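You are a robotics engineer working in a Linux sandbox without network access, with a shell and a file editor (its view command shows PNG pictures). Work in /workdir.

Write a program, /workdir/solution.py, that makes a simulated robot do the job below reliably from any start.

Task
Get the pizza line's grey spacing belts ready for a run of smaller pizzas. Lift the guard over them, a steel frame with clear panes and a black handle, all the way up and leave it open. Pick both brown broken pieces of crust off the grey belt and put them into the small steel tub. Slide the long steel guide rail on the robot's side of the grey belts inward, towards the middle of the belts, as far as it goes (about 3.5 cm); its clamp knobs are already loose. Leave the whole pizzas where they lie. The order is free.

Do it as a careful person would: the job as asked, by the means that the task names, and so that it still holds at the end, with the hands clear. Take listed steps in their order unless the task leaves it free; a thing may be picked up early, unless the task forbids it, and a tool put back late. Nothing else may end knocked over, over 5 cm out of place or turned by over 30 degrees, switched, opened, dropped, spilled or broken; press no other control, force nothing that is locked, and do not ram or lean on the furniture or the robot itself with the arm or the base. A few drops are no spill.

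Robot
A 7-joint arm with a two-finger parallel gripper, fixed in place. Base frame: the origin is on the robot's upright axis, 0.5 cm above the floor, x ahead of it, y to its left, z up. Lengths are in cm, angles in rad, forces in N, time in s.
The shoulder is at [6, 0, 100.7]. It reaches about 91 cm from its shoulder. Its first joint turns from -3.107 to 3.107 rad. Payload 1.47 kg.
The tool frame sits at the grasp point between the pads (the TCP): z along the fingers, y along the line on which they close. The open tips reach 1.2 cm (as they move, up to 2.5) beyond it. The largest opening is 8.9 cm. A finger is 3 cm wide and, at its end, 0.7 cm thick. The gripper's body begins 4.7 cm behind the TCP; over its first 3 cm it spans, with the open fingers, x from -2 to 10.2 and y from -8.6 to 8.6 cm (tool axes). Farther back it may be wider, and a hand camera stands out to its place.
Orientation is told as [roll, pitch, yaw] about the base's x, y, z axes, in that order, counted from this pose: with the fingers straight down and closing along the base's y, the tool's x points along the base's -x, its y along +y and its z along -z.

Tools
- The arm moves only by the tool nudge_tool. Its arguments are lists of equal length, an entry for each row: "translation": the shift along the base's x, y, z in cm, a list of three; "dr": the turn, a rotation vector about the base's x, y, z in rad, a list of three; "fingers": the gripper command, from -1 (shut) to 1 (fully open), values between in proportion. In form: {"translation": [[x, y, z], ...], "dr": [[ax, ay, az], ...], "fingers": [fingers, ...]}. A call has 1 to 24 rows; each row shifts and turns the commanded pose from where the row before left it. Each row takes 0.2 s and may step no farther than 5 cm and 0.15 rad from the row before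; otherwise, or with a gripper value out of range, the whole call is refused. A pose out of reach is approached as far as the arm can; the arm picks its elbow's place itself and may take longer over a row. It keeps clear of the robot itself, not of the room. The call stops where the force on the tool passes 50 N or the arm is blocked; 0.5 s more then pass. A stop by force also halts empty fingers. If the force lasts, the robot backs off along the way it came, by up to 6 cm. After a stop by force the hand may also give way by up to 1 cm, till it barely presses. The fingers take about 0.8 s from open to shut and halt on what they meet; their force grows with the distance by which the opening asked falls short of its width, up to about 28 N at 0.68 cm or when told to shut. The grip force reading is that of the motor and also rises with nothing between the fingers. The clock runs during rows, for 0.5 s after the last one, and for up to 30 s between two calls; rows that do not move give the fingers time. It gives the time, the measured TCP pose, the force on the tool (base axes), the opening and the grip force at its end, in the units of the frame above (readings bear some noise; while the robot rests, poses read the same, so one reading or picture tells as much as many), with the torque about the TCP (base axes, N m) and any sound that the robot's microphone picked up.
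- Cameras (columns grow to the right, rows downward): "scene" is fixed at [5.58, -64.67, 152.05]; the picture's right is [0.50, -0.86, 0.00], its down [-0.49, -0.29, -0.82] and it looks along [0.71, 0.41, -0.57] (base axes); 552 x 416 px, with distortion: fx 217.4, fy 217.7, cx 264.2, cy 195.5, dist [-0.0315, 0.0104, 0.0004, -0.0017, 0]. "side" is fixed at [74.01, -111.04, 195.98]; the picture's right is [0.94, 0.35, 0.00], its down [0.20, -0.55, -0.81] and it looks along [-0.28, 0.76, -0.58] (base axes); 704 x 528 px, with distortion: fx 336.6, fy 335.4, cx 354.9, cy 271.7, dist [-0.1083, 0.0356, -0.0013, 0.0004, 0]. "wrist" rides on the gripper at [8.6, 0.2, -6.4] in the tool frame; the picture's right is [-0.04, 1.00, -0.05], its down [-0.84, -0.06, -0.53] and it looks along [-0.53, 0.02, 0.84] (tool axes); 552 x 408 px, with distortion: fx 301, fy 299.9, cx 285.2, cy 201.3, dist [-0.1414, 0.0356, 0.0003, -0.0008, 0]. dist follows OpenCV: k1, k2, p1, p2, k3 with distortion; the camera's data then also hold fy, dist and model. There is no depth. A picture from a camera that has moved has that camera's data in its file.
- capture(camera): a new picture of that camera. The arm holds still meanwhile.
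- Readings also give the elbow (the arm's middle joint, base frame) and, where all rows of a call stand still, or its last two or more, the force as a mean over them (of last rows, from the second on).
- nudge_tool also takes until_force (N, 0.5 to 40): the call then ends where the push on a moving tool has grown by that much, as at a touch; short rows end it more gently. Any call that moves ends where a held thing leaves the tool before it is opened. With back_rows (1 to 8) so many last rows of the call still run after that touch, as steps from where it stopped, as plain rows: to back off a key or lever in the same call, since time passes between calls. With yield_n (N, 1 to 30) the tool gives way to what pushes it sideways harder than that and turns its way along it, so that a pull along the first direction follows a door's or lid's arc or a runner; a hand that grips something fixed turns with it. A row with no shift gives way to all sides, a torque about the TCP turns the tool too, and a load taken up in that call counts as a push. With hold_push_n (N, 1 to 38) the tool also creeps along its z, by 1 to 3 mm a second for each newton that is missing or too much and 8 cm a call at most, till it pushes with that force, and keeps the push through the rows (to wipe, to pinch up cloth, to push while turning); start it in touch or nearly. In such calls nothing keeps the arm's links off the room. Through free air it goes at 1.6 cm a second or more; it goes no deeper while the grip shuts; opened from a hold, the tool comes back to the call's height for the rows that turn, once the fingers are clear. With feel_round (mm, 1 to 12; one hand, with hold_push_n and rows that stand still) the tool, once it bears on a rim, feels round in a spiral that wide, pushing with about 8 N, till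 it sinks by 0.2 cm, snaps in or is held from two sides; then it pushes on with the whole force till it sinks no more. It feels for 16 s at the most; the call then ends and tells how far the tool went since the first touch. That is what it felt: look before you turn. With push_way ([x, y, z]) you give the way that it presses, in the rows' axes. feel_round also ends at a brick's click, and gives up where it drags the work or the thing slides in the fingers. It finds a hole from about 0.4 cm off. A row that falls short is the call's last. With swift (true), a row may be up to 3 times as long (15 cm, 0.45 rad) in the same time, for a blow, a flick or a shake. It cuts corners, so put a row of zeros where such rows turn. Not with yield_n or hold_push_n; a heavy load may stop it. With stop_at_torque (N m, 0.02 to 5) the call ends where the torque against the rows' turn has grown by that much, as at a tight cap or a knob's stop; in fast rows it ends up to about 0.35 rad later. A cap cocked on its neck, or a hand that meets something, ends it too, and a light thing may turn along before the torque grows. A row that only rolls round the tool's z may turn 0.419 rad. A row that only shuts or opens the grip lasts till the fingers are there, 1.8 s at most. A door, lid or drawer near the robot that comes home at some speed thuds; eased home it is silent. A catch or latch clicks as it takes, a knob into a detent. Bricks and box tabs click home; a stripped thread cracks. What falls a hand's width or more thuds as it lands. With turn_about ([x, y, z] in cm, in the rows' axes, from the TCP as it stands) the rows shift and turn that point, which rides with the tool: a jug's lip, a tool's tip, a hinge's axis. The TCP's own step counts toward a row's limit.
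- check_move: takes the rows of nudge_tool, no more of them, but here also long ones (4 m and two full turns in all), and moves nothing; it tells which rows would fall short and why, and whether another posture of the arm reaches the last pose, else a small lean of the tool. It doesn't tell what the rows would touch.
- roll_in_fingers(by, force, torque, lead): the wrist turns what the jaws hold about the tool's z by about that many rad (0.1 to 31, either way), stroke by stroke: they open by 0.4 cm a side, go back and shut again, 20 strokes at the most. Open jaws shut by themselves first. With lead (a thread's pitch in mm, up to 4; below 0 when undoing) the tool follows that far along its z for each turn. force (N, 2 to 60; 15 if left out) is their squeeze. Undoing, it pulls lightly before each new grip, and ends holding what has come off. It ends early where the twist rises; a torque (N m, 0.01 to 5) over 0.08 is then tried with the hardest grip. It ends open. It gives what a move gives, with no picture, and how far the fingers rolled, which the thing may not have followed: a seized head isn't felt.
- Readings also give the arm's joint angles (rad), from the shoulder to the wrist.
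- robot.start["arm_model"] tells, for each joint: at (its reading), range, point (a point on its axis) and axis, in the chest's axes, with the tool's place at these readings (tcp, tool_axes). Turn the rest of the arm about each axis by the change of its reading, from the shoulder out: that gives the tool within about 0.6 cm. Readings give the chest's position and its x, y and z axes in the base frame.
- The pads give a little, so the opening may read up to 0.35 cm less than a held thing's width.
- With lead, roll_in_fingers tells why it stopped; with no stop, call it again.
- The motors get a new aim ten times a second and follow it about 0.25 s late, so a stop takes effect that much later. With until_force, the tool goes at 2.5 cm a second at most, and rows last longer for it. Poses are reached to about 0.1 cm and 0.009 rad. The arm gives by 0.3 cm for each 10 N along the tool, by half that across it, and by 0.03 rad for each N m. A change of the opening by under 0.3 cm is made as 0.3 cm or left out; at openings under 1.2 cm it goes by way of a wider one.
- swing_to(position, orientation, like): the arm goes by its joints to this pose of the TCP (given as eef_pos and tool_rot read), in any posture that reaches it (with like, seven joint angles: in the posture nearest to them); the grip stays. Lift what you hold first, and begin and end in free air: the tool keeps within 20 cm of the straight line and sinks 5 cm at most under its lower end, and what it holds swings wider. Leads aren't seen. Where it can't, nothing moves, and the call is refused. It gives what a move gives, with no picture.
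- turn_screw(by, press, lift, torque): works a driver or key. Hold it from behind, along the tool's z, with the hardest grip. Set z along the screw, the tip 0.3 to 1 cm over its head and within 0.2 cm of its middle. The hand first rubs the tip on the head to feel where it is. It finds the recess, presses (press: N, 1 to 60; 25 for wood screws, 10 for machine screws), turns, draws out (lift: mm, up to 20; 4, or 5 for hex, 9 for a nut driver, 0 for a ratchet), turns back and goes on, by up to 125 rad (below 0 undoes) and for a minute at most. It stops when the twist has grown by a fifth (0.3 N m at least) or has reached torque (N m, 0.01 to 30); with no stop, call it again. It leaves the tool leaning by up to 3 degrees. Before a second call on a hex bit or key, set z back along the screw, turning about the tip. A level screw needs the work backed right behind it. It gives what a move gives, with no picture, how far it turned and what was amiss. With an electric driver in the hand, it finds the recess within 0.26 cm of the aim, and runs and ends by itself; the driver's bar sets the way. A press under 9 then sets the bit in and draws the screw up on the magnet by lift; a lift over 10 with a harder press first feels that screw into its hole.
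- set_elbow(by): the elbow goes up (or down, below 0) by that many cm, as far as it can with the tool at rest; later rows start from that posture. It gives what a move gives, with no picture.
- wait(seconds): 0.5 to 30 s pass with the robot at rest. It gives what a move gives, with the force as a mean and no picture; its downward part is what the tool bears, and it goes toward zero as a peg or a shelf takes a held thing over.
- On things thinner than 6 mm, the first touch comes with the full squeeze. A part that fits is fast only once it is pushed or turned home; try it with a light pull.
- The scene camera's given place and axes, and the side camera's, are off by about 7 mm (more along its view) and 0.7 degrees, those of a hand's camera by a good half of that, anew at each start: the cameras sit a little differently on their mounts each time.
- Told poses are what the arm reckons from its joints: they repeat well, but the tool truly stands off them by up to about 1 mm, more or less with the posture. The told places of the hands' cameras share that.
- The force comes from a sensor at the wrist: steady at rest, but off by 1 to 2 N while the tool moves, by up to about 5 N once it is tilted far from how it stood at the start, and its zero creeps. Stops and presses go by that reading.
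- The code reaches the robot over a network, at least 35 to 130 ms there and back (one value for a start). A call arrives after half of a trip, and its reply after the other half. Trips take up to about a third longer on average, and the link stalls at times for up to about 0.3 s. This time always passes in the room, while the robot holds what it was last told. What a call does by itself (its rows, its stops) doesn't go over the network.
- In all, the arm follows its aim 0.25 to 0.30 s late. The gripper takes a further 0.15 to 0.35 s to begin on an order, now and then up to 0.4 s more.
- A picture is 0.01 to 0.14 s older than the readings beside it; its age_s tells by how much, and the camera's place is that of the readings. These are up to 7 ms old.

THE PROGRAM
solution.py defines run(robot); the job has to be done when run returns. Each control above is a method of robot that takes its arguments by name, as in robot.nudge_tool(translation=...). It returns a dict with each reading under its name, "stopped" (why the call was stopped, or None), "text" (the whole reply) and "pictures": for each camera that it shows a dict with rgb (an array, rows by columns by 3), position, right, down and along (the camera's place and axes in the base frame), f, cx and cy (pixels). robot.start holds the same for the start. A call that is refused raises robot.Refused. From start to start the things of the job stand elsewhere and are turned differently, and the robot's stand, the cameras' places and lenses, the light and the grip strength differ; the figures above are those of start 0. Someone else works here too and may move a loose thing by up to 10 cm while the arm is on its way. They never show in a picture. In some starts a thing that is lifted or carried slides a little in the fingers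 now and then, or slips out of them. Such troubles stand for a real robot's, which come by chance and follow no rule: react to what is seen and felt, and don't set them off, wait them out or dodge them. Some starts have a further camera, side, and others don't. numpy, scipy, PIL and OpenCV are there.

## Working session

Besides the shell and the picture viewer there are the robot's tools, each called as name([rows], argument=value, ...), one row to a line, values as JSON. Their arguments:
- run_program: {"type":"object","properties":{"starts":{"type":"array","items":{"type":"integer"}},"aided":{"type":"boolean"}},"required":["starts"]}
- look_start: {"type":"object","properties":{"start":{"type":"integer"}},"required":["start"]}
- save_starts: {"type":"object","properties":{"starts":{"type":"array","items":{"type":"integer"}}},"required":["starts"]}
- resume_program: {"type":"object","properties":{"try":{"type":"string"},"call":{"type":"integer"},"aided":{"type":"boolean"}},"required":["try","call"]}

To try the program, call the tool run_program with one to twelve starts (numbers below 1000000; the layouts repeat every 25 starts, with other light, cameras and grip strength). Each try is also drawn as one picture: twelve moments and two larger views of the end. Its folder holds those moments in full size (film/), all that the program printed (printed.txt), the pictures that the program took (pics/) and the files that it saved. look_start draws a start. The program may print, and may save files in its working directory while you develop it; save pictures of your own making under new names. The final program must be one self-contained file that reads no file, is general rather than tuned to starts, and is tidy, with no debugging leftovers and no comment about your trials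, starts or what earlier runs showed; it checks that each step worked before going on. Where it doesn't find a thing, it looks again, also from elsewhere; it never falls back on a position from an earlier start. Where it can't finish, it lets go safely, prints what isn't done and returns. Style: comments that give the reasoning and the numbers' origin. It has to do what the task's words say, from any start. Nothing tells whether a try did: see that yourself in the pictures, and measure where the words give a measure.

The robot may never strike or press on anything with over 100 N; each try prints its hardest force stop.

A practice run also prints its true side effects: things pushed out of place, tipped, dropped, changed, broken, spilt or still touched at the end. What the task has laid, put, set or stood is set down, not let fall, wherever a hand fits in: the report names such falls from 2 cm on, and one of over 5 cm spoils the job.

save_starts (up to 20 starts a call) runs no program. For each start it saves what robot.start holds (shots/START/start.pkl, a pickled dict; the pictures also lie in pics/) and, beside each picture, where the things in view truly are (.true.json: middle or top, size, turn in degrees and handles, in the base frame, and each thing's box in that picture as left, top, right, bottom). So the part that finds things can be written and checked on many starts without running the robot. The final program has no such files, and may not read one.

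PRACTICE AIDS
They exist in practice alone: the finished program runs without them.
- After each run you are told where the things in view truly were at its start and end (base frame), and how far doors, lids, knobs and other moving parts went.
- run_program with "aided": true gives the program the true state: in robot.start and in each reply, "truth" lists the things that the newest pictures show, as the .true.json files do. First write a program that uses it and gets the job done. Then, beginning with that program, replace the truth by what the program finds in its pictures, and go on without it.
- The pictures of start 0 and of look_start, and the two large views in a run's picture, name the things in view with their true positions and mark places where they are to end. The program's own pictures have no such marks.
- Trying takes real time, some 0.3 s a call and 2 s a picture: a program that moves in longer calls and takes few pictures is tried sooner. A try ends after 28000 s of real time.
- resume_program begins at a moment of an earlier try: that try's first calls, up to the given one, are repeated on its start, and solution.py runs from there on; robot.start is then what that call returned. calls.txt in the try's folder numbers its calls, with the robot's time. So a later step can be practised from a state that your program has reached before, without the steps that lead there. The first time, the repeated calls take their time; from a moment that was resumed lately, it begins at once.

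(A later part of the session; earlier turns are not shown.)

```bash
cd /workdir && cut -c1-230 runs/010_start12/spy.txt
```

```text
1 swing_to  t2 p[-29.5  -17.45  31.67] F[-0.9 -0.1 -0.6] w8.90 g0 q[ 1.31 -0.7  -0.46  1.81 -0.71  2.04 -1.84]
      TRUTH [-0.0, 0.0, [12.2, -10.8, 0.6], [23.0, -12.8, 0.5], [13.1, -66.8, 3.9]]
2 swing_to  t3 p[-29.65 -11.67  29.95] F[-1.  -0.5 -0.2] w8.90 g0 q[ 1.2  -0.49 -0.36  1.92 -0.87  1.9  -1.24]
3 swing_to  t5 p[-29.69  -5.83  26.14] F[-0.9 -0.8 -0.5] w8.90 g0 q[ 1.13 -0.3  -0.27  2.04 -1.06  1.78 -0.62]
4 swing_to  t6 p[-29.78  -0.52  19.55] F[-1.2 -1.2 -0.6] w8.90 g0 q[ 1.09 -0.09 -0.24  2.15 -1.23  1.66 -0.02]
5 swing_to  t8 p[-29.92   2.7    9.58] F[-1.4 -1.1 -0.8] w8.90 g0 q[ 1.07  0.12 -0.22  2.27 -1.39  1.5   0.57]
6 swing_to  t9 p[-30.53   2.16  -2.89] F[-1.6 -1.6 -0.7] w8.90 g0 q[ 0.89  0.33 -0.04  2.39 -1.56  1.37  1.17]
7 nudge_tool  t10 p[-30.51   2.14  -2.94] F[-1.6 -1.6 -0.6] w4.51 g0 q[ 0.89  0.33 -0.04  2.39 -1.56  1.37  1.17]
8 nudge_tool {'until_force': 6} t14 p[-22.98   3.42  -4.17] F[-1.6 -1.4 -0.4] w4.51 g0 q[ 0.77  0.39 -0.14  2.33 -1.74  1.26  1.19]
9 nudge_tool  t16 p[-23.05   3.43  -4.15] F[-3.9 -0.4 -0.5] w1.66 g28 q[ 0.76  0.39 -0.14  2.33 -1.74  1.25  1.18]
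      TRUTH [0.1, 0.0, [12.2, -10.8, 0.6], [23.0, -12.8, 0.5], [13.1, -66.8, 3.9]]
10 nudge_tool  t18 p[-22.97   3.38  -4.16] F[-1.3 -1.4 -0.7] w2.43 g0 q[ 0.76  0.39 -0.14  2.33 -1.74  1.25  1.19]
11 nudge_tool  t24 p[-31.68   3.5   25.35] F[-1.7 -0.6 -2.7] w2.50 g1 q[ 0.91 -0.14  0.01  2.29 -1.65  1.63  0.57]
      TRUTH [18.9, 0.0, [12.2, -10.8, 0.6], [23.0, -12.8, 0.5], [13.1, -66.8, 3.9]]
12 nudge_tool  t29 p[-30.32   3.35  56.  ] F[-1.7 -1.6 -1. ] w2.43 g0 q[ 0.96 -0.35 -0.12  1.74 -1.65  1.26 -0.19]
      TRUTH [38.0, 0.0, [12.2, -10.8, 0.6], [23.0, -12.8, 0.5], [13.1, -66.8, 3.9]]
13 nudge_tool  t31 p[-28.24   3.33  63.6 ] F[-0.9 -1.   0.6] w2.50 g1 q[ 0.95 -0.27 -0.2   1.47 -1.54  1.11 -0.4 ]
      TRUTH [43.1, 0.0, [12.2, -10.8, 0.6], [23.0, -12.8, 0.5], [13.1, -66.8, 3.9]]
14 nudge_tool {'until_force': 15} t36 p[-24.88   3.41  73.09] F[-1.3 -1.4  0.8] w2.50 g1 q[ 0.87  0.06 -0.37  0.8  -1.01  1.03 -0.87]
      TRUTH [49.2, 0.0, [12.2, -10.8, 0.6], [23.0, -12.8, 0.5], [13.1, -66.8, 3.9]]
15 nudge_tool  t37 p[-33.23  -1.53  73.06] F[-1.6 -1.3 -0.7] w2.43 g0 q[ 1.02 -0.16 -0.12  1.03 -1.36  1.28 -0.75]
      TRUTH [52.0, 0.0, [12.2, -10.8, 0.6], [23.0, -12.8, 0.5], [13.1, -66.8, 3.9]]
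16 wait {'seconds': 3} t40 p[-33.18  -1.55  73.07] F[-1.1 -1.8 -1. ] w2.43 g0 q[ 1.02 -0.16 -0.12  1.04 -1.36  1.27 -0.74]
17 capture {'camera': 'wrist'}
18 nudge_tool  t42 p[-33.18  -1.55  73.07] F[-1.1 -1.7 -1. ] w2.75 g0 q[ 1.02 -0.16 -0.12  1.04 -1.36  1.27 -0.74]
19 swing_to  t44 p[-29.09  13.31  58.26] F[-1.3 -1.8 -0.4] w2.75 g0 q[ 0.9   0.   -0.22  1.25 -1.27  1.06 -0.22]
20 swing_to  t45 p[-20.76  20.53  38.54] F[-1.6 -1.2 -1.1] w2.75 g0 q[ 0.75  0.17 -0.29  1.45 -1.18  0.85  0.3 ]
21 swing_to  t46 p[-7.43 18.28 31.73] F[-1.2 -1.  -0.9] w2.75 g0 q[ 0.72  0.28 -0.68  1.57 -1.16  0.28  0.57]
22 swing_to  t48 p[ 1.63  9.2  28.56] F[-1.4 -1.3 -0.4] w2.75 g0 q[ 0.72  0.39 -1.1   1.71 -1.06 -0.29  0.75]
23 swing_to  t49 p[ 3.74 -3.25 30.39] F[-1.2 -0.9 -1. ] w2.75 g0 q[ 0.71  0.45 -1.47  1.81 -1.13 -0.8   1.05]
24 swing_to  t50 p[ 13.24 -19.13   6.88] F[-0.4 -1.4 -0.7] w2.75 g0 q[ 0.36  0.64 -1.18  2.07 -0.84 -0.56  1.22]
25 nudge_tool {'until_force': 4} t52 p[ 15.19 -18.37   3.43] F[-0.9 -1.1 -0.4] w2.75 g0 q[ 0.29  0.78 -1.13  2.   -0.76 -0.62  1.24]
26 nudge_tool {'until_force': 1.5} t55 p[ 15.18 -18.35   2.59] F[-1.  -1.4 -0.1] w2.75 g0 q[ 0.28  0.8  -1.12  2.   -0.74 -0.63  1.23] STOP stopped in row 11: the force on the tool changed by as much as was asked; the commanded po
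27 nudge_tool  t56 p[ 15.22 -18.53   2.91] F[-1.4 -0.9 -1. ] w2.75 g0 q[ 0.28  0.8  -1.12  2.   -0.74 -0.63  1.23]
28 nudge_tool {'until_force': 2} t61 p[ 20.96 -16.94   2.9 ] F[-1.2 -1.1 -0.7] w2.75 g0 q[ 0.04  0.83 -0.9   1.71 -0.87 -0.49  1.32]
      TRUTH [52.0, 0.0, [12.2, -10.8, 0.6], [23.4, -12.5, 0.5], [13.1, -66.8, 3.9]]
29 nudge_tool {'until_force': 2} t63 p[ 21.   -16.93   3.43] F[-2.  -0.7 -2.1] w2.75 g0 q[ 0.03  0.81 -0.89  1.7  -0.89 -0.48  1.32] STOP stopped in row 9: the force on the tool changed by as much as was asked; the commanded pos
30 capture {'camera': 'scene'}
31 nudge_tool  t64 p[ 20.97 -17.03   2.96] F[-0.9 -1.  -0.7] w2.75 g0 q[ 0.04  0.82 -0.9   1.71 -0.87 -0.49  1.32]
32 nudge_tool  t66 p[ 15.14 -18.47   2.82] F[-1.  -1.1 -0.4] w2.75 g0 q[ 0.27  0.77 -1.09  2.01 -0.72 -0.61  1.18]
33 nudge_tool  t67 p[ 13.24 -19.04   6.94] F[-1.5 -1.8 -0.6] w2.75 g0 q[ 0.36  0.62 -1.17  2.07 -0.83 -0.55  1.2 ]
34 swing_to  t68 p[ 14.62 -19.43   8.08] F[-0.8 -0.7 -0.4] w2.75 g0 q[ 0.19  0.43 -0.85  2.07 -0.54 -0.26  0.81]
35 swing_to  t70 p[ 12.24 -17.32  10.56] F[-1.2 -0.8 -1. ] w2.75 g0 q[ 0.    0.23 -0.52  2.06 -0.3   0.03  0.46]
36 swing_to  t71 p[ 10.95 -19.64   7.06] F[-0.8 -0.6 -0.7] w2.75 g0 q[-0.12  0.23 -0.43  2.2  -0.27 -0.14  0.36] UNLIKE [-0.1   0.22 -0.42  2.2  -0.09 -0.14  0.2 ]
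37 nudge_tool {'until_force': 4} t73 p[ 12.83 -19.1    3.66] F[-1.  -0.6 -0.9] w2.75 g0 q[-0.2   0.35 -0.36  2.13 -0.26 -0.2   0.37]
38 nudge_tool {'until_force': 1.5} t76 p[ 12.85 -19.13   2.72] F[-0.7 -0.8 -0.4] w2.75 g0 q[-0.2   0.37 -0.36  2.14 -0.26 -0.24  0.37] STOP stopped in row 12: the force on the tool changed by as much as was asked; the commanded po
39 nudge_tool  t77 p[ 12.86 -19.05   3.08] F[-0.9 -0.5 -0.6] w2.75 g0 q[-0.18  0.36 -0.37  2.13 -0.25 -0.2   0.37]
40 nudge_tool {'until_force': 2} t81 p[ 18.57 -17.55   3.05] F[-0.7 -0.8 -0.5] w2.75 g0 q[-0.39  0.51 -0.16  1.88 -0.27 -0.12  0.34]
41 nudge_tool {'until_force': 2} t83 p[ 18.59 -17.57   3.24] F[-0.5 -0.6 -1.3] w2.75 g0 q[-0.39  0.51 -0.16  1.88 -0.27 -0.11  0.34] STOP stopped in row 5: the force on the tool changed by as much as was asked; the commanded pos
42 capture {'camera': 'scene'}
43 nudge_tool  t84 p[ 18.63 -17.53   3.06] F[-1.  -0.9 -0.5] w2.75 g0 q[-0.37  0.51 -0.19  1.88 -0.26 -0.12  0.35]
44 nudge_tool  t86 p[ 12.94 -19.11   3.11] F[-1.1 -0.5 -0.8] w2.75 g0 q[-0.23  0.36 -0.33  2.13 -0.25 -0.22  0.35]
45 nudge_tool  t87 p[ 10.88 -19.55   7.05] F[-1.  -0.2 -1.1] w2.75 g0 q[-0.11  0.23 -0.44  2.2  -0.24 -0.14  0.34]
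46 swing_to  t88 p[  9.7  -15.59   7.9 ] F[-0.6 -0.7 -0.6] w2.75 g0 q[-0.23  0.2  -0.21  2.05 -0.31  0.22  0.24]
47 swing_to  t89 p[  7.51 -13.53  10.48] F[-0.9 -0.1 -0.6] w2.75 g0 q[-0.35  0.18  0.01  1.89 -0.38  0.58  0.12]
48 swing_to  t91 p[  6.73 -20.8    7.18] F[-0.7 -0.6 -0.4] w2.75 g0 q[-0.47  0.17 -0.02  1.92 -0.04  0.71  0.11]
49 nudge_tool {'until_force': 4} t93 p[  8.62 -20.25   3.76] F[-0.3 -0.4 -0.8] w2.75 g0 q[-0.39  0.27 -0.1   1.89 -0.    0.64  0.08]
50 nudge_tool {'until_force': 1.5} t96 p[  8.63 -20.23   2.8 ] F[-0.6 -0.2 -0.1] w2.75 g0 q[-0.39  0.28 -0.1   1.9   0.    0.61  0.08] STOP stopped in row 11: the force on the tool changed by as much as was asked; the commanded po
51 nudge_tool  t96 p[  8.66 -20.27   3.19] F[-0.5  0.5 -0.3] w2.75 g0 q[-0.39  0.28 -0.1   1.89 -0.    0.63  0.08]
52 nudge_tool {'until_force': 2} t101 p[ 14.37 -18.73   3.15] F[-0.8 -0.2 -0.6] w2.75 g0 q[-0.41  0.47 -0.09  1.61  0.02  0.72  0.06]
53 nudge_tool {'until_force': 2} t105 p[ 14.36 -18.67   4.86] F[-0.1 -0.2 -1.1] w2.75 g0 q[-0.41  0.45 -0.1   1.58  0.02  0.76  0.06] STOP stopped in row 19: the force on the tool changed by as much as was asked; the commanded po
54 capture {'camera': 'scene'}
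55 nudge_tool  t106 p[ 14.44 -18.68   3.11] F[-0.4  0.1 -0.7] w2.75 g0 q[-0.41  0.47 -0.1   1.61  0.03  0.71  0.06]
56 nudge_tool  t108 p[  8.67 -20.24   3.18] F[-0.2 -0.1 -0.3] w2.75 g0 q[-0.39  0.28 -0.11  1.9   0.01  0.62  0.08]
57 nudge_tool  t109 p[  6.66 -20.78   7.22] F[-0.3 -0.4 -0.6] w2.75 g0 q[-0.38  0.17 -0.11  1.92 -0.02  0.7   0.09]
58 swing_to  t110 p[  8.83 -20.2    7.5 ] F[-0.3 -0.2 -0.5] w2.75 g0 q[-0.45  0.32 -0.04  1.64  0.    0.97  0.07]
59 nudge_tool {'until_force': 4} t113 p[ 10.65 -19.79   3.94] F[ 0.1  0.1 -0.6] w2.75 g0 q[-0.45  0.41 -0.05  1.61  0.    0.91  0.08]
60 nudge_tool {'until_force': 1.5} t116 p[ 10.63 -19.73   2.7 ] F[-0.7  0.1  0.4] w2.75 g0 q[-0.45  0.43 -0.05  1.63  0.01  0.88  0.08] STOP stopped in row 15: the force on the tool changed by as much as was asked; the commanded p
61 nudge_tool  t117 p[ 10.69 -19.72   3.32] F[-1.1 -0.1 -1. ] w2.75 g0 q[-0.46  0.41 -0.04  1.63  0.01  0.88  0.07]
62 nudge_tool {'until_force': 2} t122 p[ 16.44 -18.15   3.26] F[-0.9 -0.7 -0.4] w2.75 g0 q[-0.45  0.54 -0.06  1.49 -0.    0.76  0.08]
63 nudge_tool {'until_force': 2} t126 p[ 19.42 -17.37   3.23] F[-0.9 -0.3 -0.7] w2.75 g0 q[-0.45  0.56 -0.06  1.54 -0.    0.51  0.08]
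64 nudge_tool {'until_force': 2} t130 p[ 19.4  -17.4    4.35] F[-0.7 -0.5 -1.4] w2.75 g0 q[-0.45  0.55 -0.06  1.54 -0.    0.53  0.07] STOP stopped in row 14: the force on the tool changed by as much as was asked; the commanded po
65 capture {'camera': 'scene'}
66 nudge_tool  t131 p[ 19.45 -17.37   3.27] F[ 0.1 -0.2 -0.4] w2.75 g0 q[-0.45  0.56 -0.07  1.55 -0.01  0.5   0.08]
67 nudge_tool  t134 p[ 10.67 -19.65   3.3 ] F[-0.4 -0.  -0.9] w2.75 g0 q[-0.45  0.42 -0.06  1.62  0.01  0.9   0.07]
68 nudge_tool  t135 p[  8.75 -20.22   7.37] F[-0.6  0.1 -0.8] w2.75 g0 q[-0.44  0.32 -0.06  1.65  0.    0.96  0.08]
69 nudge_tool  t136 p[  8.76 -20.21   7.41] F[-0.5 -0.1 -0.7] w0.00 g23 q[-0.44  0.32 -0.06  1.65  0.    0.96  0.08]
70 swing_to  t137 p[ -6.05 -14.99  10.88] F[0.1 0.1 0. ] w0.00 g23 q[-0.27 -0.1   0.01  2.09 -0.13  0.92  0.46]
71 nudge_tool {'until_force': 4} t140 p[ -5.97 -14.99   4.75] F[-0.5 -0.2 -0.6] w0.00 g23 q[-0.27 -0.04  0.01  2.2  -0.15  0.74  0.49]
72 capture {'camera': 'wrist'}
73 nudge_tool {'until_force': 20} t142 p[ -5.46 -14.98   4.64] F[-0.6  0.  -0.5] w0.00 g23 q[-0.27 -0.03  0.    2.19 -0.15  0.74  0.48]
74 nudge_tool {'until_force': 20} t143 p[ -4.95 -15.     4.69] F[-0.9 -0.1 -0.5] w0.00 g22 q[-0.28 -0.01  0.    2.17 -0.15  0.74  0.48]
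75 nudge_tool {'until_force': 20} t144 p[ -4.5  -15.     4.66] F[-0.5  0.3 -0.5] w0.00 g23 q[-0.28 -0.   -0.    2.16 -0.14  0.74  0.47]
76 nudge_tool {'until_force': 20} t145 p[ -4.05 -15.02   4.76] F[-0.7 -0.2 -0.6] w0.00 g23 q[-0.28  0.01 -0.01  2.14 -0.14  0.75  0.46]
77 nudge_tool {'until_force': 20} t146 p[ -3.81 -14.92   4.66] F[-6.6 -0.6  0.5] w0.00 g22 q[-0.28  0.02 -0.01  2.13 -0.14  0.75  0.46]
      TRUTH [52.0, 0.12, [12.2, -10.8, 0.6], [23.4, -12.5, 0.5], [13.1, -66.8, 3.9]]
78 nudge_tool {'until_force': 20} t148 p[ -3.32 -14.91   4.63] F[-6.9 -0.1  0. ] w0.00 g23 q[-0.28  0.04 -0.01  2.11 -0.14  0.75  0.45]
      TRUTH [52.0, 0.61, [12.2, -10.8, 0.6], [23.4, -12.5, 0.5], [13.1, -66.8, 3.9]]
79 nudge_tool {'until_force': 20} t149 p[ -2.89 -14.88   4.6 ] F[-6.7 -0.  -0.3] w0.00 g22 q[-0.29  0.05 -0.01  2.1  -0.14  0.76  0.45]
      TRUTH [52.0, 1.05, [12.2, -10.8, 0.6], [23.4, -12.5, 0.5], [13.1, -66.8, 3.9]]
80 nudge_tool {'until_force': 20} t150 p[ -2.35 -14.9    4.61] F[-6.2  0.2  0.4] w0.00 g23 q[-0.29  0.06 -0.01  2.08 -0.13  0.76  0.44]
      TRUTH [52.0, 1.55, [12.2, -10.8, 0.6], [23.4, -12.5, 0.5], [13.1, -66.8, 3.9]]
81 nudge_tool {'until_force': 20} t151 p[ -1.85 -14.9    4.61] F[-6.5  0.6  0.2] w0.00 g22 q[-0.29  0.08 -0.02  2.07 -0.13  0.76  0.43]
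      TRUTH [52.0, 2.08, [12.2, -10.8, 0.6], [23.4, -12.5, 0.5], [13.1, -66.8, 3.9]]
82 nudge_tool {'until_force': 20} t152 p[ -1.37 -14.91   4.61] F[-6.6  0.5  0.1] w0.00 g23 q[-0.29  0.09 -0.02  2.05 -0.13  0.76  0.42]
      TRUTH [52.0, 2.55, [12.2, -10.8, 0.6], [23.4, -12.5, 0.5], [13.1, -66.8, 3.9]]
83 nudge_tool {'until_force': 20} t154 p[ -0.9  -14.9    4.61] F[-8.2  0.1  0.3] w0.00 g23 q[-0.3   0.1  -0.02  2.04 -0.13  0.76  0.42]
      TRUTH [52.0, 3.01, [12.2, -10.8, 0.6], [23.4, -12.5, 0.5], [13.1, -66.8, 3.9]]
84 nudge_tool {'until_force': 20} t155 p[ -0.49 -14.89   4.61] F[-8.2  0.3 -0.1] w0.00 g23 q[-0.3   0.11 -0.02  2.02 -0.12  0.77  0.41]
      TRUTH [52.0, 3.45, [12.2, -10.8, 0.6], [23.4, -12.5, 0.5], [13.1, -66.8, 3.9]]
85 nudge_tool {'until_force': 20} t156 p[ -0.43 -14.88   4.61] F[-20.6  -3.1   3.1] w0.00 g23 q[-0.3   0.12 -0.02  2.01 -0.12  0.77  0.41]
      TRUTH [52.0, 3.5, [12.2, -10.8, 0.6], [23.4, -12.5, 0.5], [13.1, -66.8, 3.9]]
86 nudge_tool {'until_force': 20} t157 p[ -0.4  -14.85   4.55] F[-29.8  -4.7   4.6] w0.00 g23 q[-0.3   0.13 -0.02  2.   -0.12  0.78  0.41]
87 nudge_tool {'until_force': 20} t158 p[ -0.34 -14.76   4.46] F[-42.5  -7.9   7.4] w0.00 g22 q[-0.3   0.13 -0.02  2.   -0.12  0.78  0.41]
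88 nudge_tool {'until_force': 20} t160 p[ -0.34 -14.7    4.27] F[-4.2  0.4 -0.6] w0.00 g0 q[-0.29  0.13 -0.02  2.   -0.12  0.79  0.41] STOP stopped in row 3: the force on the tool passed its limit at 53 N (the readings are from af
89 nudge_tool  t160 p[ -2.22 -14.8    4.35] F[-0.8 -0.4 -0.3] w0.00 g0 q[-0.28  0.08 -0.02  2.06 -0.13  0.78  0.43]
90 nudge_tool  t162 p[ -6.05 -14.94  10.7 ] F[-1.  -0.6 -1.1] w0.00 g0 q[-0.26 -0.1   0.    2.08 -0.12  0.92  0.46]
91 capture {'camera': 'wrist'}
```

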